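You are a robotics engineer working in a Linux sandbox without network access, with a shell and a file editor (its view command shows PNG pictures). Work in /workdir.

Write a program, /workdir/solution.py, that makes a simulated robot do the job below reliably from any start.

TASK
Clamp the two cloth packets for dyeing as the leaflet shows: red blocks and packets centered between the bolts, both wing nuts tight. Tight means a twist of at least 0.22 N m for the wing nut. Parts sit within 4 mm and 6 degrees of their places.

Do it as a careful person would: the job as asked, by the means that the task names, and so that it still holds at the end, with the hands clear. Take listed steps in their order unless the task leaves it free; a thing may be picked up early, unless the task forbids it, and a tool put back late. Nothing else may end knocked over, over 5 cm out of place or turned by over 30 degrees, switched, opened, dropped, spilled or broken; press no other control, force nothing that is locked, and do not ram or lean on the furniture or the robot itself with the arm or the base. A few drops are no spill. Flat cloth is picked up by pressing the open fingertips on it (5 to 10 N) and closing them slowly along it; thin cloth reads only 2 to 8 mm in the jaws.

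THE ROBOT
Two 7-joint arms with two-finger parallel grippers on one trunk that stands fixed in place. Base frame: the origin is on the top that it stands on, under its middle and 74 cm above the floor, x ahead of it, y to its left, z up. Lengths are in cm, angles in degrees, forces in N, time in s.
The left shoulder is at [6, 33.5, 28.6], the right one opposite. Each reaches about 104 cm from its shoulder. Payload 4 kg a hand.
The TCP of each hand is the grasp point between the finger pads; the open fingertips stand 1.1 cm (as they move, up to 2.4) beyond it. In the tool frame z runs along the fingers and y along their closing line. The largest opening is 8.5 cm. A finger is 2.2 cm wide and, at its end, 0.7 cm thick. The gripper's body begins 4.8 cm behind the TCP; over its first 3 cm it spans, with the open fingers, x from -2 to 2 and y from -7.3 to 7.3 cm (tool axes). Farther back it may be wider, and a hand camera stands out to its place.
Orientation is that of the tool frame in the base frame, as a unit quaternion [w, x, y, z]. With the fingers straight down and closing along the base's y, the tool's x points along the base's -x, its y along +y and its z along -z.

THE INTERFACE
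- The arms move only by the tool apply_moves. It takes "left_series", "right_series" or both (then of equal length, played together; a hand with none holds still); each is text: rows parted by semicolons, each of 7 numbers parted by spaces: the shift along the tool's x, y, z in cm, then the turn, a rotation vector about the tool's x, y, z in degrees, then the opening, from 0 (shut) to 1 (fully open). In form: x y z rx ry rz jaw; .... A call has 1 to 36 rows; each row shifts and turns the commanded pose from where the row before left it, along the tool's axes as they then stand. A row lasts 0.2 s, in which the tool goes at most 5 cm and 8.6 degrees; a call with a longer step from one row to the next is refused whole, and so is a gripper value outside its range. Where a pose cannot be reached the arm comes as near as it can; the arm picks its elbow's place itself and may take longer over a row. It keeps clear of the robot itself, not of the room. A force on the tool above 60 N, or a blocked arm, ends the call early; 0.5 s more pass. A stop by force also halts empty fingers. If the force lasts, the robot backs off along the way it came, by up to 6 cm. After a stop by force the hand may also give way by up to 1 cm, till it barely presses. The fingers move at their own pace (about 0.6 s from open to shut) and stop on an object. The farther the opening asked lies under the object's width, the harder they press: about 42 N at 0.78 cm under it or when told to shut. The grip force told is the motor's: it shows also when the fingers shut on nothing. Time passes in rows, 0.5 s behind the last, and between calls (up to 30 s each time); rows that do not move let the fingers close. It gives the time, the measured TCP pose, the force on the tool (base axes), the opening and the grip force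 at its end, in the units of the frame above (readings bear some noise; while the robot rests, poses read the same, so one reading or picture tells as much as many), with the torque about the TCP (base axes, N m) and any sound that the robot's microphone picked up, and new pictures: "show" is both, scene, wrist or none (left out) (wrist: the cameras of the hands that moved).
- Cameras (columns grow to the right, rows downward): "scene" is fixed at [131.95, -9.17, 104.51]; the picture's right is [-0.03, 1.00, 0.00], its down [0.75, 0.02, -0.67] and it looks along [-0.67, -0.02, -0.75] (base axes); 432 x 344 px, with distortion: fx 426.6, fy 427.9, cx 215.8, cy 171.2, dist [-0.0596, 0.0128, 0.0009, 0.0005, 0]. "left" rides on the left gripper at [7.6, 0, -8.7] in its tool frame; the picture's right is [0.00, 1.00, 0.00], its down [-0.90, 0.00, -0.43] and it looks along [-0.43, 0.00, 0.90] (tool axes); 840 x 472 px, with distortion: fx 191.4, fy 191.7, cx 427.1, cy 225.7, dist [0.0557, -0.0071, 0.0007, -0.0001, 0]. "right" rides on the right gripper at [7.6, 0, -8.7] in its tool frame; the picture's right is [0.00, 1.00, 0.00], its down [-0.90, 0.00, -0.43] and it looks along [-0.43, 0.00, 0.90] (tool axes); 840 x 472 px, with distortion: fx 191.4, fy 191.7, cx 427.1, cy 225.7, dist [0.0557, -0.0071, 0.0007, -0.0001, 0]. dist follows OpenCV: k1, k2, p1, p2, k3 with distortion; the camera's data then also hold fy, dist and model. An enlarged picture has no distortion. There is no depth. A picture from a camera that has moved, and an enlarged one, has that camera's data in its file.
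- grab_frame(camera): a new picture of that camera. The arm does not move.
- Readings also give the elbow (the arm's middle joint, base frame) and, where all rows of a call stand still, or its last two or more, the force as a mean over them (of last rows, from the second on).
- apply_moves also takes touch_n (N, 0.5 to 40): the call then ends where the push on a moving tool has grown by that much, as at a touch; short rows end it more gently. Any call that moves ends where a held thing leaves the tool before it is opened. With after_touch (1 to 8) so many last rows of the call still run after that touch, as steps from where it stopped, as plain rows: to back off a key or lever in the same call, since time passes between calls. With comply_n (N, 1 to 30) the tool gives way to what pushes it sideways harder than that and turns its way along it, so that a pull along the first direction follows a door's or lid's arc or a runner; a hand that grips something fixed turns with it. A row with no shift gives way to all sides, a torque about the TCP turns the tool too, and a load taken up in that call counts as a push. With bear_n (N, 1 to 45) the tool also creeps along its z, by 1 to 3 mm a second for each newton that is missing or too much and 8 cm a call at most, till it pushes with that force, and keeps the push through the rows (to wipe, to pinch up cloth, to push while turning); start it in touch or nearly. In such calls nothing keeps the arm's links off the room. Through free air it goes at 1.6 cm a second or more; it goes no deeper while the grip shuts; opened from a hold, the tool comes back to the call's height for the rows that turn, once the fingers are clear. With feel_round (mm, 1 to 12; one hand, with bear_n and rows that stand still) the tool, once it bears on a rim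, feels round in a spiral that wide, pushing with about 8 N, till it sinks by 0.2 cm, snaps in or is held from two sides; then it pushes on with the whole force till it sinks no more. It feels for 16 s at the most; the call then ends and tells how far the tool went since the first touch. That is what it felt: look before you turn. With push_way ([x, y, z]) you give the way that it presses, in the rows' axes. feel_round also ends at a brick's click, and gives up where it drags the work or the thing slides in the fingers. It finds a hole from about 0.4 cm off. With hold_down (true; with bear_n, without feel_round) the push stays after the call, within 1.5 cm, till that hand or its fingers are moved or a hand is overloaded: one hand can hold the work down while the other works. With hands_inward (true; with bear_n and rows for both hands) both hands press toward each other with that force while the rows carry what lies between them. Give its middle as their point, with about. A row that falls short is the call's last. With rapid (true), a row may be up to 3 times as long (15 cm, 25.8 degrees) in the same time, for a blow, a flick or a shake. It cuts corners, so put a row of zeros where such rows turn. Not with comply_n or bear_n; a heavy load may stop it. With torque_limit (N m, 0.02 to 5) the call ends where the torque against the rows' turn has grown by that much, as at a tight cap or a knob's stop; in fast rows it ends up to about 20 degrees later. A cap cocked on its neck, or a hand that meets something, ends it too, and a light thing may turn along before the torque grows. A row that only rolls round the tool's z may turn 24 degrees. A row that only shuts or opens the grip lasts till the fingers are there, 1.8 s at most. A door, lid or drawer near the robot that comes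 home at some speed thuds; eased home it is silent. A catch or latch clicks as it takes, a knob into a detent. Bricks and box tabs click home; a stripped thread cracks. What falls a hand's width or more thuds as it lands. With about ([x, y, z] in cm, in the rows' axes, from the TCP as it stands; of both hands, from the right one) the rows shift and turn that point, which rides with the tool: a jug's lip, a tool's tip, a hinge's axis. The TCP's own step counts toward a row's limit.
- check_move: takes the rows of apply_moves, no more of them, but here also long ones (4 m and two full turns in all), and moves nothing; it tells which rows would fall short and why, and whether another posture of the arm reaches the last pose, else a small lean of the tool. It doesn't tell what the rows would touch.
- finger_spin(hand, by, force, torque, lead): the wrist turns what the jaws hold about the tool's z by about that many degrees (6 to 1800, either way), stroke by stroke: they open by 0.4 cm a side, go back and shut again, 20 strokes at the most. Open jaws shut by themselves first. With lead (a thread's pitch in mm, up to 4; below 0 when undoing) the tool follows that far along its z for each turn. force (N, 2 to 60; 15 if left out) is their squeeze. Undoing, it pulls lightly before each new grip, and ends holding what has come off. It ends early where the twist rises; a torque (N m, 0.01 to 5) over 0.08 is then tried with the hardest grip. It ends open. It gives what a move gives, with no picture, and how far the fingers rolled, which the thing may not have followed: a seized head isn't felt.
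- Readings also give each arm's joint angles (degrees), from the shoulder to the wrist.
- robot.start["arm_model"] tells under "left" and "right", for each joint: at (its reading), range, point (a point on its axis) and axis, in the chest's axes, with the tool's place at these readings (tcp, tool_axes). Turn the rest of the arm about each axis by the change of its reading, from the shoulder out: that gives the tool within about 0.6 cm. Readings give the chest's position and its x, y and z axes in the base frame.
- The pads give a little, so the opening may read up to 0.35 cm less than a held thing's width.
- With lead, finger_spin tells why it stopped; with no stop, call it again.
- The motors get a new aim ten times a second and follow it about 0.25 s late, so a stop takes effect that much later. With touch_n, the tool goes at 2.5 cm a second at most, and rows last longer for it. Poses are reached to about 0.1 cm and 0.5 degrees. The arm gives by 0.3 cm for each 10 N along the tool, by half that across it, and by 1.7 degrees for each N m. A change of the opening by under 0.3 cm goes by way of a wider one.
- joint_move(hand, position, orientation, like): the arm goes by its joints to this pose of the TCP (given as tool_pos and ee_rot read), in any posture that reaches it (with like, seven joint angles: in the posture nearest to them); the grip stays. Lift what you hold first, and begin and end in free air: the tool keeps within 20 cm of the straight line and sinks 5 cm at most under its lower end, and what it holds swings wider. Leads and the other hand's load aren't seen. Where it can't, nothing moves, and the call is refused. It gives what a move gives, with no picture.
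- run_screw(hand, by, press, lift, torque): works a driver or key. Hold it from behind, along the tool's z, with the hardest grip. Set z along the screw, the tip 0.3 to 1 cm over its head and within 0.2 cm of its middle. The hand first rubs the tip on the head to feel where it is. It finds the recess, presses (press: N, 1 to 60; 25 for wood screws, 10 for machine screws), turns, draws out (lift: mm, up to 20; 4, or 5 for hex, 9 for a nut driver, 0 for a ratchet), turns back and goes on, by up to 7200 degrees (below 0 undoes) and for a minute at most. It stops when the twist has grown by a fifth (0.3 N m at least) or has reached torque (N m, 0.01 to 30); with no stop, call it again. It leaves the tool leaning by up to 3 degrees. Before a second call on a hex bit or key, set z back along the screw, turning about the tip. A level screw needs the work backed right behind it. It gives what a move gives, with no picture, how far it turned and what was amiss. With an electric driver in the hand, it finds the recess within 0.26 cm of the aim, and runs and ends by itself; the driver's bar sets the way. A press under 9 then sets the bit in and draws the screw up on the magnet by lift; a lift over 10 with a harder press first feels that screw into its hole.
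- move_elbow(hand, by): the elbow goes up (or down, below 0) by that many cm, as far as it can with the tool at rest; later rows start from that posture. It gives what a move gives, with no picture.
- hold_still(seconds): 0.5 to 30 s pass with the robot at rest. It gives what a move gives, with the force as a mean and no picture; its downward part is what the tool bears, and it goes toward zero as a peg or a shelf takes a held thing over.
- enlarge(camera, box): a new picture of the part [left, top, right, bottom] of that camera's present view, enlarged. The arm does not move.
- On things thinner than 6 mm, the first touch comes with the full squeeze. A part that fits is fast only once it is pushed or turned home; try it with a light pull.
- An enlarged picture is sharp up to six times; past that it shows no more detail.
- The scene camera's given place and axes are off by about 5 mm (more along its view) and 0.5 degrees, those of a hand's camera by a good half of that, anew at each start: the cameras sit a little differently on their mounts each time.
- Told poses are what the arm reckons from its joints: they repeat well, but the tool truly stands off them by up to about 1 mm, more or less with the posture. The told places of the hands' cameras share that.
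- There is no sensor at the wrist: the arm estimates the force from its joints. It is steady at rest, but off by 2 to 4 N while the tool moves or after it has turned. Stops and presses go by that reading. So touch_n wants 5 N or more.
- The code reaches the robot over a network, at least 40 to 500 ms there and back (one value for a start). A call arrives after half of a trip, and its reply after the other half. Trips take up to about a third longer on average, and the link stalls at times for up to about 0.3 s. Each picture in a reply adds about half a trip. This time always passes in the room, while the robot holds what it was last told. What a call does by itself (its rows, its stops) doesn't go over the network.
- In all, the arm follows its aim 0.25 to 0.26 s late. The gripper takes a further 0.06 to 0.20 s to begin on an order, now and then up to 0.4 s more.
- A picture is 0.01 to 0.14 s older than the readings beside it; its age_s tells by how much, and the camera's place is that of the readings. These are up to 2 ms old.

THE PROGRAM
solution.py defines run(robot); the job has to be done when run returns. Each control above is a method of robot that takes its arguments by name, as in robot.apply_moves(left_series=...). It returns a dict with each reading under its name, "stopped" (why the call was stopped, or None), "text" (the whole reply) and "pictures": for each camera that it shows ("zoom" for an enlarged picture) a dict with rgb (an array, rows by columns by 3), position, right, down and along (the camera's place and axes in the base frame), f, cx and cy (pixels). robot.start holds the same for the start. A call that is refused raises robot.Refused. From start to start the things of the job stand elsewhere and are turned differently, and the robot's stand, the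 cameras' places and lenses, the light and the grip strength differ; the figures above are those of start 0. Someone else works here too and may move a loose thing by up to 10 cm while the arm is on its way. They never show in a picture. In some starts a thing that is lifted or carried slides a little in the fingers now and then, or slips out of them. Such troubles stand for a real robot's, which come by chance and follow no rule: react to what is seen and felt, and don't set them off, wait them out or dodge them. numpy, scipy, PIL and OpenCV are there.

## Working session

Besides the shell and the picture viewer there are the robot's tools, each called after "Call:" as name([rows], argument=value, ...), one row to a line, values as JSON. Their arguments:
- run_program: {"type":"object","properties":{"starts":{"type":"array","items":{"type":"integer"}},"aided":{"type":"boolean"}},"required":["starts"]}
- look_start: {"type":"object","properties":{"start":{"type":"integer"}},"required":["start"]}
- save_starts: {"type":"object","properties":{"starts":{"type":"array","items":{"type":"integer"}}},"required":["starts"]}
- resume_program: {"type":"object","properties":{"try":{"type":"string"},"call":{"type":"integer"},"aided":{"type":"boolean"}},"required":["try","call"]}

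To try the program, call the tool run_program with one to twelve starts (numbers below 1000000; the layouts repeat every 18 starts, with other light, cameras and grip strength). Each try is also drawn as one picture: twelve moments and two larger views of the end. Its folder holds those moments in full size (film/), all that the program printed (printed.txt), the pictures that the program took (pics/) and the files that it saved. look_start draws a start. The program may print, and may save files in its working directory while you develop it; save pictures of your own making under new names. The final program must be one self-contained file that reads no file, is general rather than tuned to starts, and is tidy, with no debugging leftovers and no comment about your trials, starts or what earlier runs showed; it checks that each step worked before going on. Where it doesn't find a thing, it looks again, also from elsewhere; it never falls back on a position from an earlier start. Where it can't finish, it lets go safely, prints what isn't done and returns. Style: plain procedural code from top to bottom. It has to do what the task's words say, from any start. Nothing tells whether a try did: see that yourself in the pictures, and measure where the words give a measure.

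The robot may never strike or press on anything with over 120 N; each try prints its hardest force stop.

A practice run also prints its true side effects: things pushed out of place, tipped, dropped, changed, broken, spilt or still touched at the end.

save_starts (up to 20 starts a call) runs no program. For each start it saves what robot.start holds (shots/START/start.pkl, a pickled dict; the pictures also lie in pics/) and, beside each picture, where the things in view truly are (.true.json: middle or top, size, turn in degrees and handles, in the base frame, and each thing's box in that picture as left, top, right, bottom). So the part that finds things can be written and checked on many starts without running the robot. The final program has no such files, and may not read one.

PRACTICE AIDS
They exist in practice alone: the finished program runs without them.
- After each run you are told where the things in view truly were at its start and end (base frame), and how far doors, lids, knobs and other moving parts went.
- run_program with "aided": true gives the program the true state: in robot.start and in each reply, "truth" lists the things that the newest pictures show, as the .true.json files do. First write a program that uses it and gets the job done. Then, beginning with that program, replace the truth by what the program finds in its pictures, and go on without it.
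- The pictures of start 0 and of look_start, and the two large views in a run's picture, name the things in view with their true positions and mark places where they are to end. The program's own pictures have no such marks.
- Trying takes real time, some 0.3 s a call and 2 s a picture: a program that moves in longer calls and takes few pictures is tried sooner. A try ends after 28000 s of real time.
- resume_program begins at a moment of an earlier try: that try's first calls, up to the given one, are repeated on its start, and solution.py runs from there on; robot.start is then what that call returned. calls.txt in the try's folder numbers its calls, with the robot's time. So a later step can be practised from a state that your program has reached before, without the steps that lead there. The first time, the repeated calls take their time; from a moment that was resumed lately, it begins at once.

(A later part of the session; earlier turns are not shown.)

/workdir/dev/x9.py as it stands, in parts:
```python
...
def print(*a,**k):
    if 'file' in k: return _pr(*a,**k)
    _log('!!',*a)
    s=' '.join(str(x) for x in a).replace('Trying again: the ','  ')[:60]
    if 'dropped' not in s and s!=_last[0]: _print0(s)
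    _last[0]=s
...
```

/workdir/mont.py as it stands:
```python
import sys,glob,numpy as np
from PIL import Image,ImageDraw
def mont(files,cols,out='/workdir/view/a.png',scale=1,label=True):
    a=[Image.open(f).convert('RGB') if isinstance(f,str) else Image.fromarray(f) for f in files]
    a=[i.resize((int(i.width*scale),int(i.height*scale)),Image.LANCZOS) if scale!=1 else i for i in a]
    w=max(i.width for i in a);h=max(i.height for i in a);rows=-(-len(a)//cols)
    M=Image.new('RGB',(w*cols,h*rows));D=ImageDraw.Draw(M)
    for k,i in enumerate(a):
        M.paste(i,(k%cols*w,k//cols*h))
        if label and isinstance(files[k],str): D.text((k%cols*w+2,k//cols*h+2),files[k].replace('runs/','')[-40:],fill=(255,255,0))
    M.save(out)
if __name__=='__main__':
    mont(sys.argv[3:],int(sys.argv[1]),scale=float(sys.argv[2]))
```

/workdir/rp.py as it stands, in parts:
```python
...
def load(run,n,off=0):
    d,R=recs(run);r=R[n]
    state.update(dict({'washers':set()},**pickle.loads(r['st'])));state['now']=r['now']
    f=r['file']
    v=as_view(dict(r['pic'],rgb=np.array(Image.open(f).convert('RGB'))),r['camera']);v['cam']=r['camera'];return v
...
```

Call:
run_program(starts=[732,733,734,735,736,737,738,739,740,741,742,743])

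```text
start 732: the program ran to its end; ended at 993 s after 512 calls; force stops 0; side effects: none; picture: runs/056_start732/film.png
truly, at the start (base frame, cm): resist block middle [42.1, -19.5, 1.8], turned 45.0 degrees; cloth packet middle [27.2, -10.3, 1.9], turned 48.0 degrees; cloth packet middle [33.2, -16.3, 1.9], turned 41.0 degrees; resist block middle [36.4, -25.8, 1.8], turned 45.0 degrees; clamp bar middle [57.8, -10.2, 1.9], turned -122.0 degrees; steel washer middle [69.7, 8.1, 2.0], turned 45.0 degrees; steel washer middle [64.0, 13.8, 2.0], turned 45.0 degrees; wing nut middle [75.3, 13.8, 2.2], turned 65.0 degrees; wing nut middle [69.7, 19.4, 2.2], turned 85.0 degrees; clamp leaflet middle [27.3, 22.2, 13.3], turned 46.0 degrees; clamp base middle [47.0, 2.5, 6.4], turned 45.0 degrees; project board middle [49.9, -0.4, 1.0], turned 45.0 degrees
truly, at the end (base frame, cm): resist block middle [47.2, 2.7, 3.9], turned 67.0 degrees; cloth packet middle [47.1, 2.5, 5.4], turned 44.0 degrees; cloth packet middle [47.1, 2.6, 7.0], turned 44.0 degrees; resist block middle [47.1, 2.6, 8.4], turned 74.0 degrees; clamp bar middle [47.1, 2.5, 9.9], turned -135.0 degrees; steel washer middle [41.4, -2.9, 10.8], turned 133.0 degrees; steel washer middle [52.8, 8.2, 10.8], turned -40.0 degrees; wing nut middle [41.4, -3.0, 11.9], turned 51.0 degrees; wing nut middle [52.8, 8.2, 11.9], turned 62.0 degrees; clamp leaflet middle [27.3, 22.2, 13.3], turned 46.0 degrees; yellow t-shirt middle [77.6, 52.6, 3.2], its own corners (two of the hem, then the upper outer ends) [[83.5, 47.3, 0.1], [77.8, 51.8, 0.1], [81.1, 63.0, 0.1], [76.1, 43.3, 0.1]], the middle of its top edge [73.3, 60.1, 0.5], 20% lying open; yarn cake middle [51.3, 76.0,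 3.0], turned 18.0 degrees
Trying again: a move was stopped: stopped in row 2 (left hand): the held thing left the tool; the commanded pose is now the measured one
Done: the packets are clamped and both wing nuts are tight.

start 733: the program ran to its end; ended at 992 s after 505 calls; force stops 0; side effects: none; picture: runs/056_start733/film.png
truly, at the start (base frame, cm): resist block middle [42.1, -19.5, 1.8], turned 45.0 degrees; cloth packet middle [27.2, -10.3, 1.9], turned 48.0 degrees; cloth packet middle [33.2, -16.3, 1.9], turned 41.0 degrees; resist block middle [35.8, -27.2, 1.8], turned -11.0 degrees; clamp bar middle [55.3, -12.5, 1.9], turned 22.0 degrees; steel washer middle [69.7, 8.1, 2.0], turned 45.0 degrees; steel washer middle [64.0, 13.8, 2.0], turned 45.0 degrees; wing nut middle [76.0, 14.5, 2.2], turned -100.0 degrees; wing nut middle [69.7, 19.4, 2.2], turned 85.0 degrees; clamp leaflet middle [27.7, 19.1, 13.3], turned 46.0 degrees; clamp base middle [47.0, 2.5, 6.4], turned 45.0 degrees; project board middle [49.9, -0.4, 1.0], turned 45.0 degrees
truly, at the end (base frame, cm): resist block middle [47.1, 2.7, 3.9], turned 73.0 degrees; cloth packet middle [47.1, 2.7, 5.4], turned 43.0 degrees; cloth packet middle [47.2, 2.8, 7.0], turned 43.0 degrees; resist block middle [47.2, 2.8, 8.4], turned 27.0 degrees; clamp bar middle [47.2, 2.7, 9.9], turned 44.0 degrees; steel washer middle [41.3, -2.8, 10.8], turned 133.0 degrees; steel washer middle [52.9, 8.2, 10.8], turned -46.0 degrees; wing nut middle [41.3, -2.8, 11.9], turned -139.0 degrees; wing nut middle [52.9, 8.2, 11.9], turned 90.0 degrees; yellow t-shirt middle [77.6, 52.6, 3.2], its own corners (two of the hem, then the upper outer ends) [[83.5, 47.3,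 0.1], [77.8, 51.8, 0.1], [81.1, 63.0, 0.1], [76.1, 43.3, 0.1]], the middle of its top edge [73.3, 60.1, 0.5], 20% lying open; clamp leaflet middle [27.7, 19.1, 13.3], turned 46.0 degrees; yarn cake middle [51.3, 76.0, 3.0], turned 18.0 degrees
Trying again: a move was stopped: stopped in row 5 (right hand): the held thing left the tool; the commanded pose is now the measured one
Done: the packets are clamped and both wing nuts are tight.

start 734: the program ran to its end; ended at 1034 s after 463 calls; force stops 0; side effects: none; picture: runs/056_start734/film.png
truly, at the start (base frame, cm): resist block middle [43.7, -18.4, 1.8], turned -87.0 degrees; cloth packet middle [27.2, -10.3, 1.9], turned 48.0 degrees; cloth packet middle [33.2, -16.3, 1.9], turned 41.0 degrees; resist block middle [36.4, -25.8, 1.8], turned 45.0 degrees; clamp bar middle [52.8, -5.5, 1.9], turned -138.0 degrees; steel washer middle [69.7, 8.1, 2.0], turned 45.0 degrees; steel washer middle [64.0, 13.8, 2.0], turned 45.0 degrees; wing nut middle [75.3, 13.8, 2.2], turned 65.0 degrees; wing nut middle [71.4, 18.9, 2.2], turned 180.0 degrees; clamp leaflet middle [27.3, 21.5, 13.3], turned 42.0 degrees; clamp base middle [47.0, 2.5, 6.4], turned 45.0 degrees; project board middle [49.9, -0.4, 1.0], turned 45.0 degrees
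truly, at the end (base frame, cm): resist block middle [47.1, 2.8, 3.9], turned -59.0 degrees; cloth packet middle [47.0, 2.7, 5.4], turned 44.0 degrees; cloth packet middle [47.1, 2.7, 7.0], turned 44.0 degrees; resist block middle [47.0, 2.8, 8.4], turned 74.0 degrees; clamp bar middle [47.1, 2.6, 9.9], turned -136.0 degrees; steel washer middle [41.3, -2.9, 10.8], turned 134.0 degrees; steel washer middle [52.8, 8.2, 10.8], turned -39.0 degrees; wing nut middle [41.2, -2.9, 11.9], turned 42.0 degrees; wing nut middle [52.8, 8.2, 11.9], turned -120.0 degrees; clamp leaflet middle [27.3, 21.5, 13.3], turned 42.0 degrees; yellow t-shirt middle [77.6, 52.6, 3.2], its own corners (two of the hem, then the upper outer ends) [[83.5, 47.3, 0.1], [77.8, 51.8, 0.1], [81.1, 63.0, 0.1], [76.1, 43.3, 0.1]], the middle of its top edge [73.3, 60.1, 0.5], 20% lying open; yarn cake middle [51.3, 76.0, 3.0], turned 18.0 degrees
Done: the packets are clamped and both wing nuts are tight.

start 735: the program ran to its end; ended at 1109 s after 512 calls; force stops 0; side effects: none; picture: runs/056_start735/film.png
truly, at the start (base frame, cm): resist block middle [42.1, -19.5, 1.8], turned 45.0 degrees; cloth packet middle [27.2, -10.3, 1.9], turned 48.0 degrees; cloth packet middle [34.6, -16.0, 1.9], turned -137.0 degrees; resist block middle [36.4, -25.8, 1.8], turned 45.0 degrees; clamp bar middle [62.6, -7.7, 1.9], turned 28.0 degrees; steel washer middle [69.7, 8.1, 2.0], turned 45.0 degrees; steel washer middle [64.0, 13.8, 2.0], turned 45.0 degrees; wing nut middle [75.3, 13.8, 2.2], turned 65.0 degrees; wing nut middle [69.7, 19.4, 2.2], turned 85.0 degrees; clamp leaflet middle [27.6, 23.1, 13.3], turned 56.0 degrees; clamp base middle [47.0, 2.5, 6.4],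 turned 45.0 degrees; project board middle [49.9, -0.4, 1.0], turned 45.0 degrees
truly, at the end (base frame, cm): resist block middle [47.2, 2.7, 3.9], turned 73.0 degrees; cloth packet middle [47.3, 2.6, 5.4], turned 44.0 degrees; cloth packet middle [47.3, 2.7, 7.0], turned -136.0 degrees; resist block middle [47.4, 2.7, 8.4], turned 73.0 degrees; clamp bar middle [47.3, 2.6, 9.9], turned 44.0 degrees; steel washer middle [41.5, -2.9, 10.8], turned 132.0 degrees; steel washer middle [53.1, 8.1, 10.8], turned -45.0 degrees; wing nut middle [41.4, -2.9, 11.9], turned 47.0 degrees; wing nut middle [53.0, 8.1, 11.9], turned 50.0 degrees; clamp leaflet middle [27.6, 23.1, 13.3], turned 56.0 degrees; yellow t-shirt middle [77.6, 52.6, 3.2], its own corners (two of the hem, then the upper outer ends) [[83.5, 47.3, 0.1], [77.8, 51.8, 0.1], [81.1, 63.0, 0.1], [76.1, 43.3, 0.1]], the middle of its top edge [73.3, 60.1, 0.5], 20% lying open; yarn cake middle [51.3, 76.0, 3.0], turned 18.0 degrees
Trying again: the yellow packet is no longer where it was
Done: the packets are clamped and both wing nuts are tight.

start 736: the program ran to its end; ended at 1233 s after 594 calls; force stops 0; side effects: none; picture: runs/056_start736/film.png
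truly, at the start (base frame, cm): resist block middle [76.0, -21.6, 1.8], turned 135.0 degrees; cloth packet middle [66.8, -36.4, 1.9], turned 138.0 degrees; cloth packet middle [72.8, -30.4, 1.9], turned 131.0 degrees; resist block middle [82.4, -27.2, 1.8], turned 135.0 degrees; clamp bar middle [61.9, -4.7, 1.9], turned -56.0 degrees; steel washer middle [48.4, 6.0, 2.0], turned 135.0 degrees; steel washer middle [42.8, 0.4, 2.0], turned 135.0 degrees; wing nut middle [42.8, 11.7, 2.2], turned 155.0 degrees; wing nut middle [37.1, 6.0, 2.2], turned 175.0 degrees; clamp leaflet middle [41.3, -43.0, 13.3], turned 132.0 degrees; clamp base middle [54.1, -16.6, 6.4], turned 135.0 degrees; project board middle [56.9, -13.8, 1.0], turned 135.0 degrees
truly, at the end (base frame, cm): resist block middle [54.3, -16.6, 8.4], turned 81.0 degrees; cloth packet middle [54.3, -16.6, 5.4], turned 133.0 degrees; cloth packet middle [54.4, -16.7, 7.0], turned 132.0 degrees; clamp bar middle [54.3, -16.6, 9.9], turned -47.0 degrees; steel washer middle [59.7, -22.5, 10.8], turned -161.0 degrees; steel washer middle [48.8, -10.8, 10.8], turned 37.0 degrees; wing nut middle [48.8, -10.8, 11.9], turned 175.0 degrees; wing nut middle [59.7, -22.5, 11.9], turned -77.0 degrees; clamp leaflet middle [41.3, -43.0, 13.3], turned 132.0 degrees; clamp base middle [54.3, -16.7, 6.4], turned 133.0 degrees
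Trying again: the nut is no longer where it was
Trying again: a move was stopped: stopped in row 1 (right hand): the held thing left the tool; the commanded pose is now the measured one
Trying again: the fingers did not close well on the fallen nut
Trying again: the fingers did not close well on the fallen nut
Done: the packets are clamped and both wing nuts are tight.

start 737: the program ran to its end; ended at 321 s after 169 calls; force stops 0; side effects: none; picture: runs/056_start737/film.png
truly, at the start (base frame, cm): resist block middle [38.5, -23.0, 1.8], turned 45.0 degrees; cloth packet middle [23.0, -15.6, 1.9], turned 47.0 degrees; cloth packet middle [29.7, -19.8, 1.9], turned 41.0 degrees; resist block middle [32.9, -29.4, 1.8], turned 45.0 degrees; clamp bar middle [53.0, -10.6, 1.9], turned 47.0 degrees; steel washer middle [66.1, 4.6, 2.0], turned 45.0 degrees; steel washer middle [60.5, 10.2, 2.0], turned 45.0 degrees; wing nut middle [71.8, 10.2, 2.2], turned 65.0 degrees; wing nut middle [67.1, 14.5, 2.2], turned 65.0 degrees; clamp leaflet middle [31.2, 23.1, 13.3], turned 46.0 degrees; clamp base middle [43.5, -1.1, 6.4], turned 45.0 degrees; project board middle [46.3, -3.9, 1.0], turned 45.0 degrees
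truly, at the end (base frame, cm): resist block middle [43.4, -1.0, 3.9], turned 75.0 degrees; cloth packet middle [43.5, -1.1, 5.4], turned 45.0 degrees; cloth packet middle [43.5, -1.1, 7.0], turned 45.0 degrees; resist block middle [25.0, -32.7, 1.8], turned 44.0 degrees; clamp bar middle [53.0, -10.6, 1.9], turned 47.0 degrees; steel washer middle [66.1, 4.6, 2.0], turned 45.0 degrees; steel washer middle [60.5, 10.2, 2.0], turned 45.0 degrees; wing nut middle [71.8, 10.2, 2.2], turned 65.0 degrees; wing nut middle [67.1, 14.5, 2.2], turned 65.0 degrees; clamp leaflet middle [31.2, 23.1, 13.3], turned 46.0 degrees; yellow t-shirt middle [74.1, 49.0, 3.2], its own corners (two of the hem, then the upper outer ends) [[80.0, 43.8, 0.1], [74.3, 48.3, 0.1], [77.6, 59.5, 0.1], [72.5, 39.7, 0.1]], the middle of its top edge [69.8, 56.5, 0.5], 20% lying open; yarn cake middle [47.7, 72.5, 3.0], turned 18.0 degrees
Trying again: the block is no longer where it was
Trying again: the fingers met something beside the block
Trying again: the fingers met something beside the block
Trying again: a move fell short
Trying again: a move fell short
Trying again: a move fell short
Trying again: a move fell short
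Trying again: a move fell short
Trying again: a move fell short
Trying again: a move fell short
Trying again: a move fell short
Trying again: a move fell short
Trying again: a move fell short
Trying again: a move fell short
Trying again: a move fell short
Trying again: a move fell short
Trying again: a move fell short
Trying again: a move fell short
Trying again: a move fell short
Gave up: no way is found to put the block in its place. Not done: block, bar, washer, washer, nut, nut, tightening the nuts.

start 738: the program ran to its end; ended at 916 s after 489 calls; force stops 0; side effects: none; picture: runs/056_start738/film.png
truly, at the start (base frame, cm): resist block middle [38.5, -23.0, 1.8], turned 45.0 degrees; cloth packet middle [23.7, -13.8, 1.9], turned 48.0 degrees; cloth packet middle [30.5, -20.9, 1.9], turned -136.0 degrees; resist block middle [32.9, -29.4, 1.8], turned 45.0 degrees; clamp bar middle [57.4, -10.9, 1.9], turned 46.0 degrees; steel washer middle [66.1, 4.6, 2.0], turned 45.0 degrees; steel washer middle [60.5, 10.2, 2.0], turned 45.0 degrees; wing nut middle [71.8, 10.2, 2.2], turned 65.0 degrees; wing nut middle [66.1, 14.5, 2.2], turned -179.0 degrees; clamp leaflet middle [24.6, 17.9, 13.3], turned 42.0 degrees; clamp base middle [43.5, -1.1, 6.4], turned 45.0 degrees; project board middle [46.3, -3.9, 1.0], turned 45.0 degrees
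truly, at the end (base frame, cm): resist block middle [43.5, -0.8, 3.9], turned 78.0 degrees; cloth packet middle [43.5, -0.9, 5.4], turned 44.0 degrees; cloth packet middle [43.6, -0.8, 7.0], turned -136.0 degrees; resist block middle [43.6, -0.8, 8.4], turned 75.0 degrees; clamp bar middle [43.6, -0.8, 9.9], turned 44.0 degrees; steel washer middle [37.8, -6.4, 10.8], turned 133.0 degrees; steel washer middle [49.2, 4.7, 10.8], turned 30.0 degrees; wing nut middle [49.2, 4.6, 11.9], turned 56.0 degrees; wing nut middle [37.7, -6.5, 11.9], turned -137.0 degrees; yellow t-shirt middle [74.1, 49.0, 3.2], its own corners (two of the hem, then the upper outer ends) [[80.0, 43.8, 0.1], [74.3, 48.3, 0.1], [77.6, 59.5, 0.1], [72.5, 39.7, 0.1]], the middle of its top edge [69.8, 56.5, 0.5], 20% lying open; yarn cake middle [47.7, 72.5, 3.0], turned 18.0 degrees; clamp leaflet middle [24.6, 17.9, 13.3], turned 42.0 degrees
Trying again: the block is no longer where it was
Done: the packets are clamped and both wing nuts are tight.

start 739: the program ran to its end; ended at 894 s after 480 calls; force stops 0; side effects: none; picture: runs/056_start739/film.png
truly, at the start (base frame, cm): resist block middle [42.1, -19.5, 1.8], turned 45.0 degrees; cloth packet middle [27.2, -10.3, 1.9], turned 48.0 degrees; cloth packet middle [33.2, -16.3, 1.9], turned 41.0 degrees; resist block middle [36.4, -25.8, 1.8], turned 45.0 degrees; clamp bar middle [57.5, -11.3, 1.9], turned -122.0 degrees; steel washer middle [69.7, 8.1, 2.0], turned 45.0 degrees; steel washer middle [64.0, 13.8, 2.0], turned 45.0 degrees; wing nut middle [75.3, 13.8, 2.2], turned 65.0 degrees; wing nut middle [69.7, 19.4, 2.2], turned 85.0 degrees; clamp base middle [47.0, 2.5, 6.4], turned 45.0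 degrees; clamp leaflet middle [22.8, 17.7, 13.3], turned 37.0 degrees; project board middle [49.9, -0.4, 1.0], turned 45.0 degrees
truly, at the end (base frame, cm): resist block middle [47.1, 2.7, 3.9], turned 74.0 degrees; cloth packet middle [47.0, 2.7, 5.4], turned 44.0 degrees; cloth packet middle [47.1, 2.7, 7.0], turned 44.0 degrees; resist block middle [47.1, 2.7, 8.4], turned 74.0 degrees; clamp bar middle [47.1, 2.6, 9.9], turned -136.0 degrees; steel washer middle [41.4, -2.9, 10.8], turned 133.0 degrees; steel washer middle [52.9, 8.2, 10.8], turned -39.0 degrees; wing nut middle [41.3, -2.9, 11.9], turned 47.0 degrees; wing nut middle [52.9, 8.2, 11.9], turned 53.0 degrees; yellow t-shirt middle [77.6, 52.6, 3.2], its own corners (two of the hem, then the upper outer ends) [[83.5, 47.3, 0.1], [77.8, 51.8, 0.1], [81.1, 63.0, 0.1], [76.1, 43.3, 0.1]], the middle of its top edge [73.3, 60.1, 0.5], 20% lying open
Done: the packets are clamped and both wing nuts are tight.

start 740: the program ran to its end; ended at 928 s after 478 calls; force stops 0; side effects: none; picture: runs/056_start740/film.png
truly, at the start (base frame, cm): resist block middle [62.8, -22.0, 1.8], turned -12.0 degrees; cloth packet middle [46.5, -28.0, 1.9], turned 93.0 degrees; cloth packet middle [55.0, -28.0, 1.9], turned 86.0 degrees; resist block middle [65.4, -30.5, 1.8], turned 161.0 degrees; clamp bar middle [67.2, -4.2, 1.9], turned -125.0 degrees; steel washer middle [63.5, 15.0, 2.0], turned 90.0 degrees; steel washer middle [55.5, 15.0, 2.0], turned 90.0 degrees; wing nut middle [63.5, 23.0, 2.2], turned 110.0 degrees; wing nut middle [55.5, 23.0, 2.2], turned 130.0 degrees; clamp leaflet middle [24.5, -14.1, 13.3], turned 98.0 degrees; clamp base middle [51.5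, -5.0, 6.4], turned 90.0 degrees; project board middle [55.5, -5.0, 1.0], turned 90.0 degrees
truly, at the end (base frame, cm): cloth packet middle [51.6, -4.9, 5.4], turned 88.0 degrees; cloth packet middle [51.6, -4.8, 7.0], turned 88.0 degrees; resist block middle [51.7, -4.7, 8.4], turned -110.0 degrees; clamp bar middle [51.6, -4.8, 9.9], turned -92.0 degrees; steel washer middle [51.3, -12.8, 10.8], turned 143.0 degrees; steel washer middle [51.8, 3.2, 10.8], turned 23.0 degrees; wing nut middle [51.3, -12.9, 11.9], turned -120.0 degrees; wing nut middle [51.8, 3.1, 11.9], turned -123.0 degrees; yellow t-shirt middle [37.7, 52.1, 3.2], its own corners (two of the hem, then the upper outer ends) [[45.6, 52.6, 0.1], [38.4, 51.7, 0.1], [32.7, 61.9, 0.1], [43.2, 44.4, 0.1]], the middle of its top edge [29.3, 54.3, 0.5], 20% lying open
Done: the packets are clamped and both wing nuts are tight.

start 741: the program ran to its end; ended at 980 s after 467 calls; force stops 0; side effects: none; picture: runs/056_start741/film.png
truly, at the start (base frame, cm): resist block middle [59.2, -27.2, 1.8], turned 105.0 degrees; cloth packet middle [41.5, -33.0, 1.9], turned 93.0 degrees; cloth packet middle [50.0, -33.0, 1.9], turned 86.0 degrees; resist block middle [59.0, -37.5, 1.8], turned 90.0 degrees; clamp bar middle [58.4, -4.8, 1.9], turned -80.0 degrees; steel washer middle [58.5, 10.0, 2.0], turned 90.0 degrees; steel washer middle [50.5, 10.0, 2.0], turned 90.0 degrees; wing nut middle [58.8, 16.3, 2.2], turned -139.0 degrees; wing nut middle [50.5, 18.0, 2.2], turned 130.0 degrees; clamp leaflet middle [18.7, 1.2, 13.3], turned 89.0 degrees; clamp base middle [46.5, -10.0, 6.4], turned 90.0 degrees; project board middle [50.5, -10.0, 1.0], turned 90.0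 degrees; yellow t-shirt middle [32.7, 47.1, 3.2], its own corners (two of the hem, then the upper outer ends) [[40.6, 47.6, 0.1], [33.4, 46.7, 0.1], [27.7, 56.9, 0.1], [38.2, 39.4, 0.1]], the middle of its top edge [24.3, 49.3, 0.5], 20% lying open
truly, at the end (base frame, cm): resist block middle [46.6, -9.8, 3.9], turned -166.0 degrees; cloth packet middle [46.7, -9.9, 5.4], turned -91.0 degrees; cloth packet middle [46.7, -9.8, 7.0], turned 89.0 degrees; resist block middle [46.7, -9.8, 8.4], turned 180.0 degrees; clamp bar middle [46.7, -9.8, 9.9], turned -91.0 degrees; steel washer middle [46.6, -17.9, 10.8], turned 180.0 degrees; steel washer middle [46.7, -1.9, 10.8], turned 27.0 degrees; wing nut middle [46.6, -17.9, 11.9], turned -103.0 degrees; wing nut middle [46.7, -1.9, 11.9], turned 144.0 degrees; yellow t-shirt middle [32.7, 47.1, 3.2], its own corners (two of the hem, then the upper outer ends) [[40.6, 47.6, 0.1], [33.4, 46.7, 0.1], [27.7, 56.9, 0.1], [38.2, 39.4, 0.1]], the middle of its top edge [24.3, 49.3, 0.5], 20% lying open
Done: the packets are clamped and both wing nuts are tight.

start 742: the program ran to its end; ended at 441 s after 207 calls; force stops 0; side effects: none; picture: runs/056_start742/film.png
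truly, at the start (base frame, cm): resist block middle [62.6, -24.4, 1.8], turned 45.0 degrees; cloth packet middle [46.5, -28.0, 1.9], turned 93.0 degrees; cloth packet middle [55.0, -28.0, 1.9], turned 86.0 degrees; resist block middle [64.0, -32.5, 1.8], turned 90.0 degrees; clamp bar middle [72.8, -15.3, 1.6], turned 91.0 degrees; steel washer middle [63.5, 15.0, 2.0], turned 90.0 degrees; steel washer middle [55.5, 15.0, 2.0], turned 90.0 degrees; wing nut middle [63.5, 23.0, 2.2], turned 110.0 degrees; wing nut middle [53.6, 23.3, 2.2], turned 9.0 degrees; clamp base middle [51.5, -5.0, 6.4], turned 90.0 degrees; clamp leaflet middle [23.2, 1.5, 13.3], turned 98.0 degrees; project board middle [55.5, -5.0, 1.0], turned 90.0 degrees
truly, at the end (base frame, cm): resist block middle [51.5, -5.1, 8.4], turned 120.0 degrees; cloth packet middle [51.6, -5.1, 5.4], turned 90.0 degrees; cloth packet middle [51.6, -5.0, 7.0], turned 90.0 degrees; clamp bar middle [51.6, -5.1, 9.9], turned 90.0 degrees; steel washer middle [51.5, 2.9, 10.7], turned 1.0 degrees; steel washer middle [47.8, 16.7, 2.2], turned 119.0 degrees; wing nut middle [63.5, 23.0, 2.2], turned 110.0 degrees; wing nut middle [53.6, 23.3, 2.2], turned 9.0 degrees; yellow t-shirt middle [37.7, 52.1, 3.2], its own corners (two of the hem, then the upper outer ends) [[45.6, 52.5, 0.1], [38.4, 51.7, 0.1], [32.8, 61.9, 0.1], [43.2, 44.4, 0.1]], the middle of its top edge [29.3, 54.3, 0.5], 20% lying open
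Trying again: the bar lay aslant on the edge of the mat
Trying again: the washer has shifted in the fingers
Gave up: no washer is to be found. Not done: washer, nut, nut, tightening the nuts.

start 743: the program ran to its end; ended at 970 s after 493 calls; force stops 0; side effects: none; picture: runs/056_start743/film.png
truly, at the start (base frame, cm): resist block middle [76.0, -21.6, 1.8], turned 135.0 degrees; cloth packet middle [66.9, -38.8, 1.9], turned 2.0 degrees; cloth packet middle [72.8, -30.4, 1.9], turned 131.0 degrees; resist block middle [82.4, -27.2, 1.8], turned 135.0 degrees; clamp bar middle [65.7, -11.1, 1.9], turned 119.0 degrees; steel washer middle [48.4, 6.0, 2.0], turned 135.0 degrees; steel washer middle [42.8, 0.4, 2.0], turned 135.0 degrees; wing nut middle [42.7, 9.2, 2.2], turned 84.0 degrees; wing nut middle [37.1, 6.0, 2.2], turned 175.0 degrees; clamp leaflet middle [41.3, -41.6, 13.3], turned 131.0 degrees; clamp base middle [54.1, -16.6, 6.4], turned 135.0 degrees; project board middle [56.9, -13.8, 1.0], turned 135.0 degrees
truly, at the end (base frame, cm): cloth packet middle [54.1, -16.6, 5.4], turned -47.0 degrees; cloth packet middle [54.1, -16.7, 7.0], turned 133.0 degrees; resist block middle [54.2, -16.6, 8.4], turned 58.0 degrees; clamp bar middle [54.1, -16.6, 9.9], turned 134.0 degrees; steel washer middle [59.6, -22.4, 10.8], turned -138.0 degrees; steel washer middle [48.5, -10.8, 10.8], turned 44.0 degrees; wing nut middle [48.5, -10.9, 11.9], turned 112.0 degrees; wing nut middle [59.6, -22.5, 11.9], turned -53.0 degrees; clamp leaflet middle [41.3, -41.6, 13.3], turned 131.0 degrees; clamp base middle [54.1, -16.7, 6.4], turned 134.0 degrees
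Done: the packets are clamped and both wing nuts are tight.
```

```bash
cd /workdir; cat > pm.py <<'E'
import glob,sys
def table(run):
    d=glob.glob('/workdir/runs/'+run+'*')[0]
    calls=[l.split() for l in open(d+'/calls.txt')]
    pc=[c for c in calls if c[-1] in('enlarge','grab_frame')]
    F=[f for f in sorted(glob.glob(d+'/pics/*.png')) if '/000_' not in f]
    return {int(c[0]):f for c,f in zip(pc,F)},{int(c[0]):c[1] for c in pc}
if __name__=='__main__':
    T,t=table(sys.argv[1])
    if len(sys.argv)==2: print(' '.join('%d:%s(%s)'%(n,f.split('/')[-1][4:-4],t[n]) for n,f in T.items()))
    else:
        from mont import mont
        mont([T[int(n)] for n in sys.argv[5:]],int(sys.argv[3]),out='/workdir/view/'+sys.argv[2]+'.png',scale=float(sys.argv[4]))
E
python3 pm.py 056_start737; python3 pm.py 056_start742; sed -n 72,125p runs/056_start737/calls.txt | awk '{printf "%s:%s:%s ", $1,$2,substr($4,1,7)}'
```

```text
3:scene(12.1) 5:zoom(17.3) 7:zoom(20.4) 9:zoom(23.5) 12:zoom(32.4) 14:zoom(35.7) 16:zoom(38.9) 18:right(42.1) 19:right(42.5) 21:zoom(46.1) 23:zoom(48.6) 26:zoom(51.7) 27:right(52.0) 29:zoom(53.9) 31:zoom(56.3) 37:zoom(67.0) 38:zoom(67.4) 44:zoom(79.9) 45:right(80.3) 47:zoom(85.4) 49:zoom(87.9) 55:zoom(99.2) 56:zoom(99.5) 61:zoom(111.2) 62:right(111.7) 64:zoom(116.4) 66:zoom(118.9) 72:zoom(130.1) 73:zoom(130.4) 83:zoom(148.0) 84:right(148.5) 86:zoom(153.5) 89:zoom(160.4) 96:zoom(169.8) 101:zoom(191.2) 109:zoom(201.4) 113:right(216.6) 120:zoom(235.5) 126:zoom(255.1) 130:zoom(260.9) 132:right(262.9)
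3:scene(12.7) 5:zoom(19.1) 7:zoom(22.9) 9:zoom(26.9) 12:zoom(36.9) 14:zoom(40.9) 16:zoom(44.7) 18:right(48.7) 19:right(49.4) 21:zoom(53.4) 23:zoom(56.5) 29:zoom(69.3) 30:zoom(70.1) 36:zoom(84.0) 37:right(84.7) 39:zoom(91.2) 41:zoom(94.3) 47:zoom(107.0) 48:zoom(107.8) 53:zoom(120.7) 54:right(121.6) 56:zoom(126.9) 58:zoom(130.2) 64:zoom(143.3) 65:zoom(144.0) 73:zoom(160.7) 74:right(161.6) 76:zoom(164.7) 78:zoom(167.9) 84:zoom(181.2) 85:zoom(181.9) 90:zoom(195.0) 91:right(195.8) 92:scene(198.2) 94:right(202.1) 97:left(211.1) 100:right(219.0) 102:right(224.1) 104:right(231.2) 106:zoom(237.1) 108:zoom(240.4) 110:zoom(245.3) 117:zoom(261.9) 119:zoom(264.3) 121:zoom(267.6) 123:zoom(272.5) 129:zoom(284.4) 130:zoom(285.2) 143:zoom(311.8) 144:right(312.6) 146:zoom(316.8) 148:zoom(320.6) 154:zoom(333.5) 158:zoom(341.0) 160:zoom(344.0) 161:right(344.7) 164:zoom(354.0) 166:zoom(357.0) 174:zoom(373.3) 175:zoom(374.0) 181:zoom(388.2) 182:left(389.1) 183:scene(390.5) 185:zoom(394.2) 187:zoom(396.5) 189:left(399.7) 191:left(403.2) 193:zoom(407.0) 195:zoom(409.3) 198:right(416.6) 200:right(420.9) 202:right(426.9) 205:zoom(434.9)
72:130.1:enlarge 73:130.4:enlarge 74:132.0:apply_m 75:132.9:apply_m 76:133.7:apply_m 77:134.6:apply_m 78:135.4:apply_m 79:140.2:apply_m 80:141.5:apply_m 81:145.5:apply_m 82:147.9:move_el 83:148.0:enlarge 84:148.5:grab_fr 85:153.3:apply_m 86:153.5:enlarge 87:159.2:apply_m 88:160.2:move_el 89:160.4:enlarge 90:161.5:apply_m 91:162.3:apply_m 92:163.6:apply_m 93:164.9:apply_m 94:166.4:apply_m 95:169.6:move_el 96:169.8:enlarge 97:174.1:apply_m 98:182.3:joint_m 99:190.0:apply_m 100:191.0:move_el 101:191.2:enlarge 102:192.2:apply_m 103:193.0:apply_m 104:194.1:apply_m 105:195.1:apply_m 106:196.4:apply_m 107:197.9:apply_m 108:201.3:move_el 109:201.4:enlarge 110:205.6:apply_m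 111:213.2:joint_m 112:216.5:apply_m 113:216.6:grab_fr 114:219.8:apply_m 115:222.1:apply_m 116:228.3:apply_m 117:230.0:apply_m 118:232.1:apply_m 119:235.4:move_el 120:235.5:enlarge 121:239.9:apply_m 122:248.2:joint_m 123:252.0:apply_m 124:253.3:apply_m 125:254.9:apply_m 
```

View /workdir/runs/056_start737/film.png

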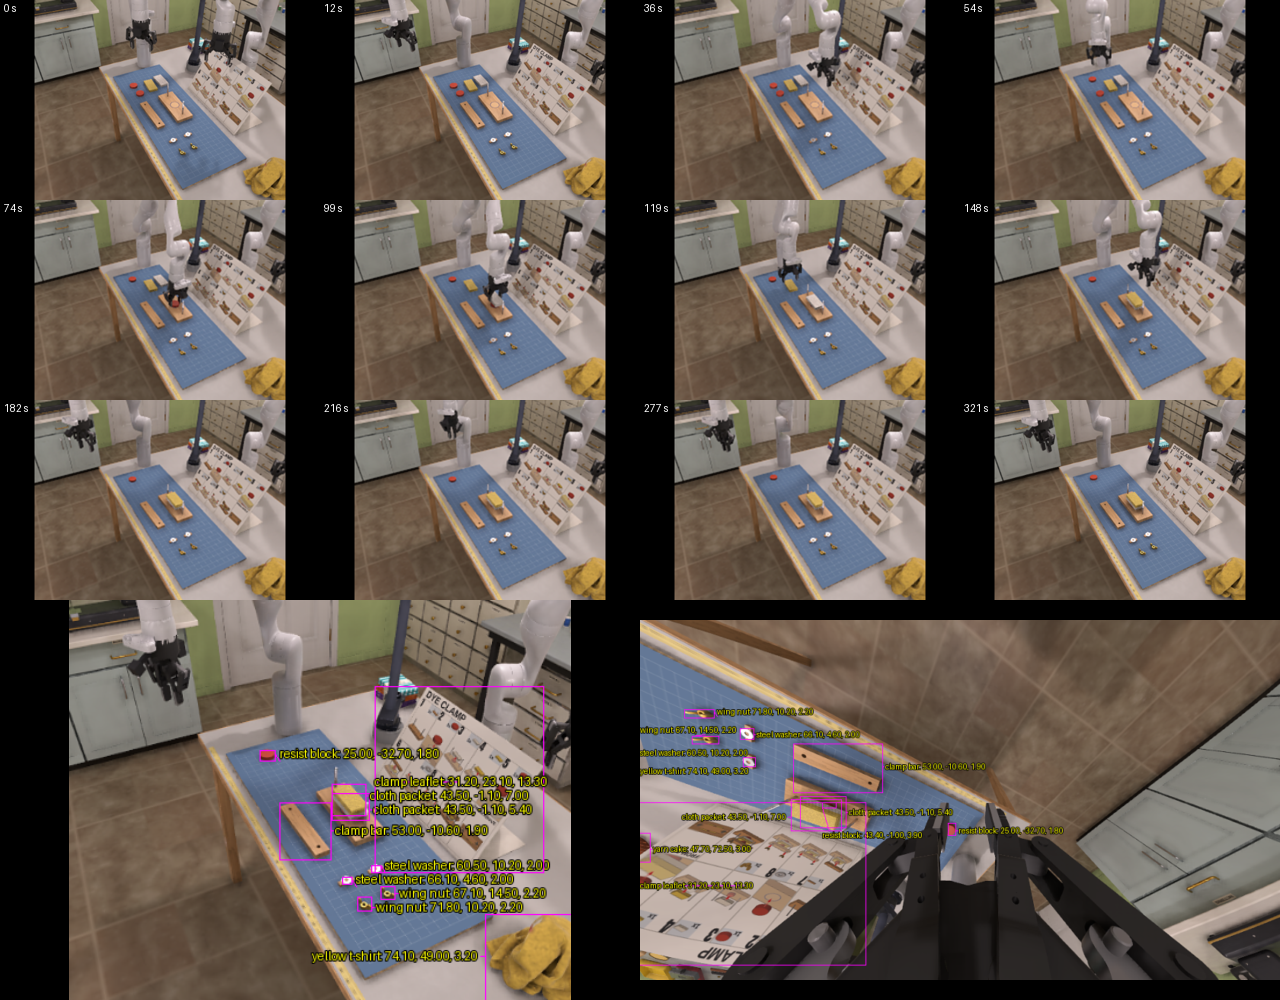

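View /workdir/runs/056_start742/film.png

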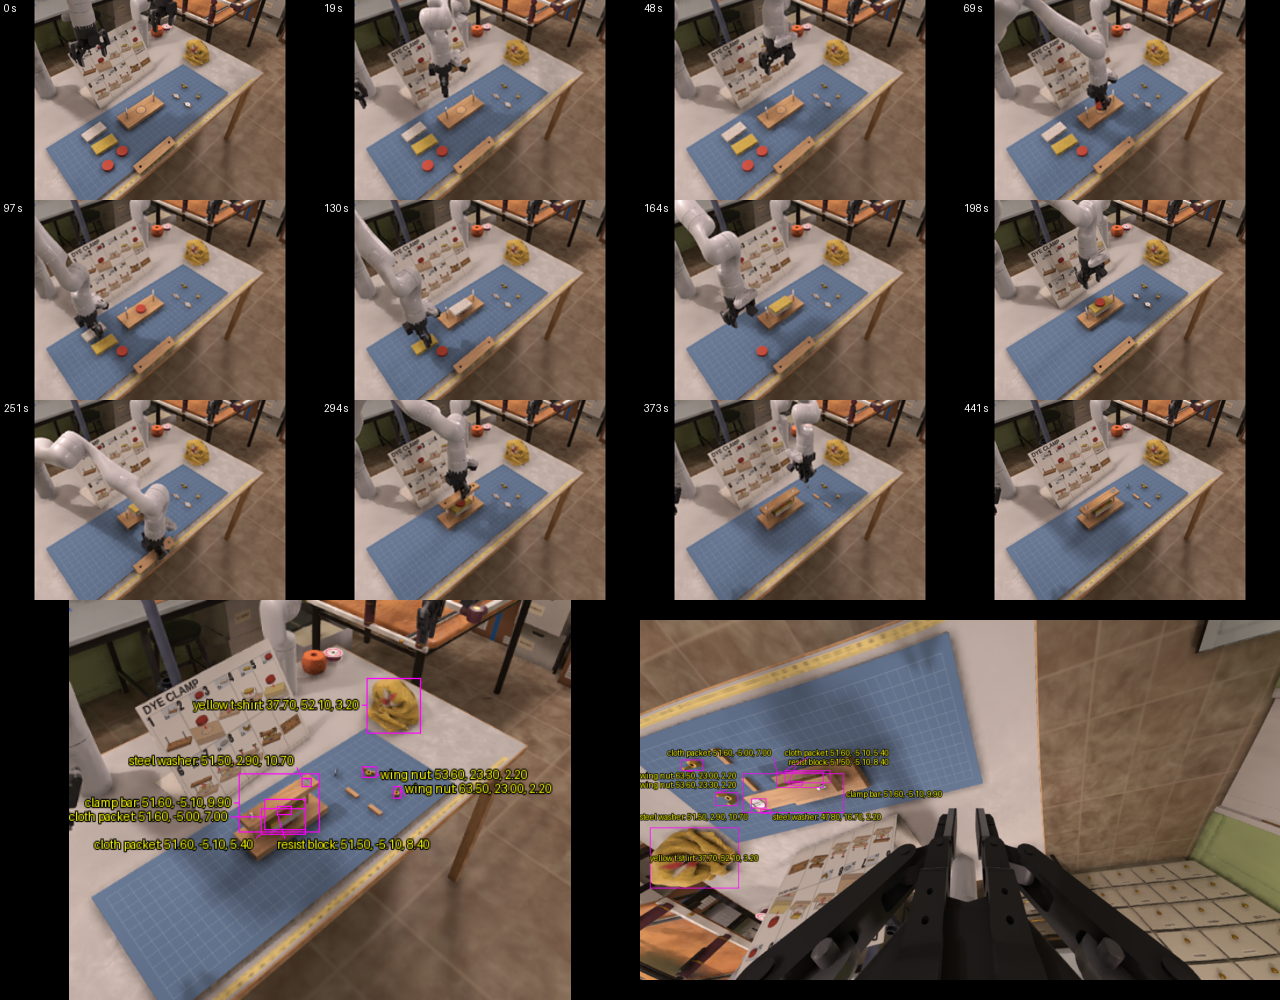

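```bash
cd /workdir && python3 pm.py 056_start742 a 3 0.5 148 154 158 161 174 182 183 189 191; sed -n 148,165p runs/056_start742/calls.txt | awk '{printf "%s:%s:%s ", $1,$2,substr($4,1,7)}'; echo; python3 - <<'E'
import json,numpy as np,pickle
from pm import table
T,t=table('056_start737')
for n in (86,89,96,101,109,113,120,126,130):
    j=json.load(open(T[n][:-4]+'.json')); print(n,{k:np.round(j[k],2).tolist() for k in ('position','along','down')})
s=pickle.load(open('shots/0/start.pkl','rb'))
a=s['arm_model']['right']
for k in a: print(k,np.round(a[k],2).tolist())
E
```

```text
148:320.6:enlarge 149:323.8:apply_m 150:325.5:apply_m 151:327.0:apply_m 152:328.3:apply_m 153:333.1:apply_m 154:333.5:enlarge 155:335.5:apply_m 156:336.6:apply_m 157:340.6:apply_m 158:341.0:enlarge 159:343.6:apply_m 160:344.0:enlarge 161:344.7:grab_fr 162:350.1:apply_m 163:353.6:apply_m 164:354.0:enlarge 165:356.6:apply_m 
86 {'position': [26.91, -32.42, 26.54], 'along': [-0.43, -0.02, -0.9], 'down': [-0.9, -0.04, 0.43]}
89 {'position': [34.91, -32.47, 15.59], 'along': [-0.44, 0.0, -0.9], 'down': [-0.9, -0.0, 0.44]}
96 {'position': [27.31, -32.46, 26.56], 'along': [-0.44, -0.02, -0.9], 'down': [-0.9, -0.04, 0.44]}
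101 {'position': [34.88, -32.54, 15.59], 'along': [-0.43, 0.0, -0.9], 'down': [-0.9, 0.0, 0.43]}
109 {'position': [27.29, -32.43, 26.63], 'along': [-0.44, -0.02, -0.9], 'down': [-0.9, -0.03, 0.44]}
113 {'position': [29.64, -32.48, 37.64], 'along': [-0.43, -0.02, -0.9], 'down': [-0.9, -0.05, 0.43]}
120 {'position': [25.77, -32.64, 26.65], 'along': [-0.44, -0.01, -0.9], 'down': [-0.9, -0.05, 0.44]}
126 {'position': [26.04, -32.48, 26.61], 'along': [-0.43, -0.02, -0.9], 'down': [-0.9, -0.04, 0.43]}
130 {'position': [25.73, -32.45, 26.67], 'along': [-0.43, -0.02, -0.9], 'down': [-0.9, -0.03, 0.43]}
at [-39.27, 28.71, -74.46, 82.74, 27.53, 88.85, 146.29]
range [[-175.0, 175.0], [-126.0, 126.0], [-175.0, 175.0], [2.0, 145.0], [-175.0, 175.0], [-117.0, 117.0], [-175.0, 175.0]]
point [[6.0, -33.0, -12.83], [5.66, -33.42, 0.0], [13.08, -40.31, 18.46], [20.59, -46.23, 37.2], [37.63, -34.21, 37.15], [46.44, -28.33, 36.97], [46.47, -28.28, 20.22]]
axis [[0.0, 0.0, 1.0], [0.63, 0.77, 0.0], [-0.37, 0.3, -0.88], [-0.48, 0.74, 0.46], [-0.83, -0.55, 0.02], [-0.55, 0.83, 0.0], [-0.0, -0.0, 1.0]]Traceback (most recent call last):
  File "<stdin>", line 8, in <module>
    return _wrapfunc(a, 'round', decimals=decimals, out=out)
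    return _wrapit(obj, method, *args, **kwds)
    result = getattr(arr, method)(*args, **kwds)
numpy._core._exceptions._UFuncOutputCastingError: Cannot cast ufunc 'multiply' output from dtype('float64') to dtype('bool') with casting rule 'same_kind'
```

View /workdir/view/a.png

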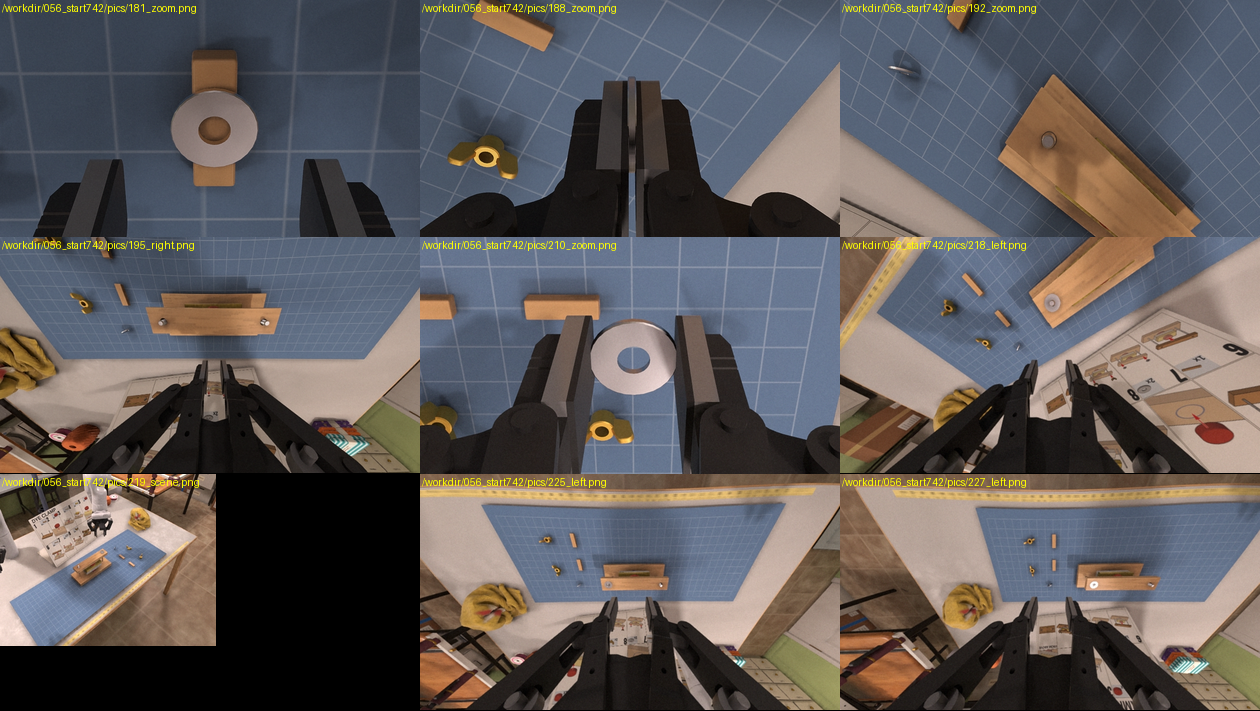

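```bash
cd /workdir && sed -n 126,170p runs/056_start737/calls.txt | awk '{printf "%s:%s:%s ", $1,$2,substr($4,1,7)}'; ls runs/056_start737/film; python3 - <<'E'
from PIL import Image
import glob
from mont import mont
import numpy as np
a=Image.open('runs/050_start731/pics/167_zoom.png').convert('RGB').crop((320,250,520,472)).resize((400,444),Image.LANCZOS)
F=sorted(glob.glob('runs/056_start737/film/*.png'))
mont([np.array(a)]+F[-4:-2],3,scale=1)
E
```

```text
126:255.1:enlarge 127:257.5:apply_m 128:258.9:apply_m 129:260.7:apply_m 130:260.9:enlarge 131:262.7:apply_m 132:262.9:grab_fr 133:266.5:apply_m 134:268.0:move_el 135:270.2:apply_m 136:271.5:apply_m 137:273.1:apply_m 138:276.8:apply_m 139:284.0:joint_m 140:287.3:apply_m 141:288.7:apply_m 142:289.5:apply_m 143:290.8:apply_m 144:291.7:apply_m 145:292.9:apply_m 146:293.8:apply_m 147:295.1:apply_m 148:295.9:apply_m 149:297.2:apply_m 150:298.1:apply_m 151:299.3:apply_m 152:300.2:apply_m 153:301.4:apply_m 154:302.3:apply_m 155:303.6:apply_m 156:304.6:apply_m 157:305.9:apply_m 158:306.7:apply_m 159:308.0:apply_m 160:308.9:apply_m 161:310.2:apply_m 162:311.1:apply_m 163:312.3:apply_m 164:313.2:apply_m 165:314.5:apply_m 166:315.4:apply_m 167:316.6:apply_m 168:317.5:apply_m 169:320.6:apply_m 00_0s.png
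01_12s.png
02_36s.png
03_54s.png
04_74s.png
05_99s.png
06_119s.png
07_148s.png
08_182s.png
09_216s.png
10_277s.png
11_321s.png
```

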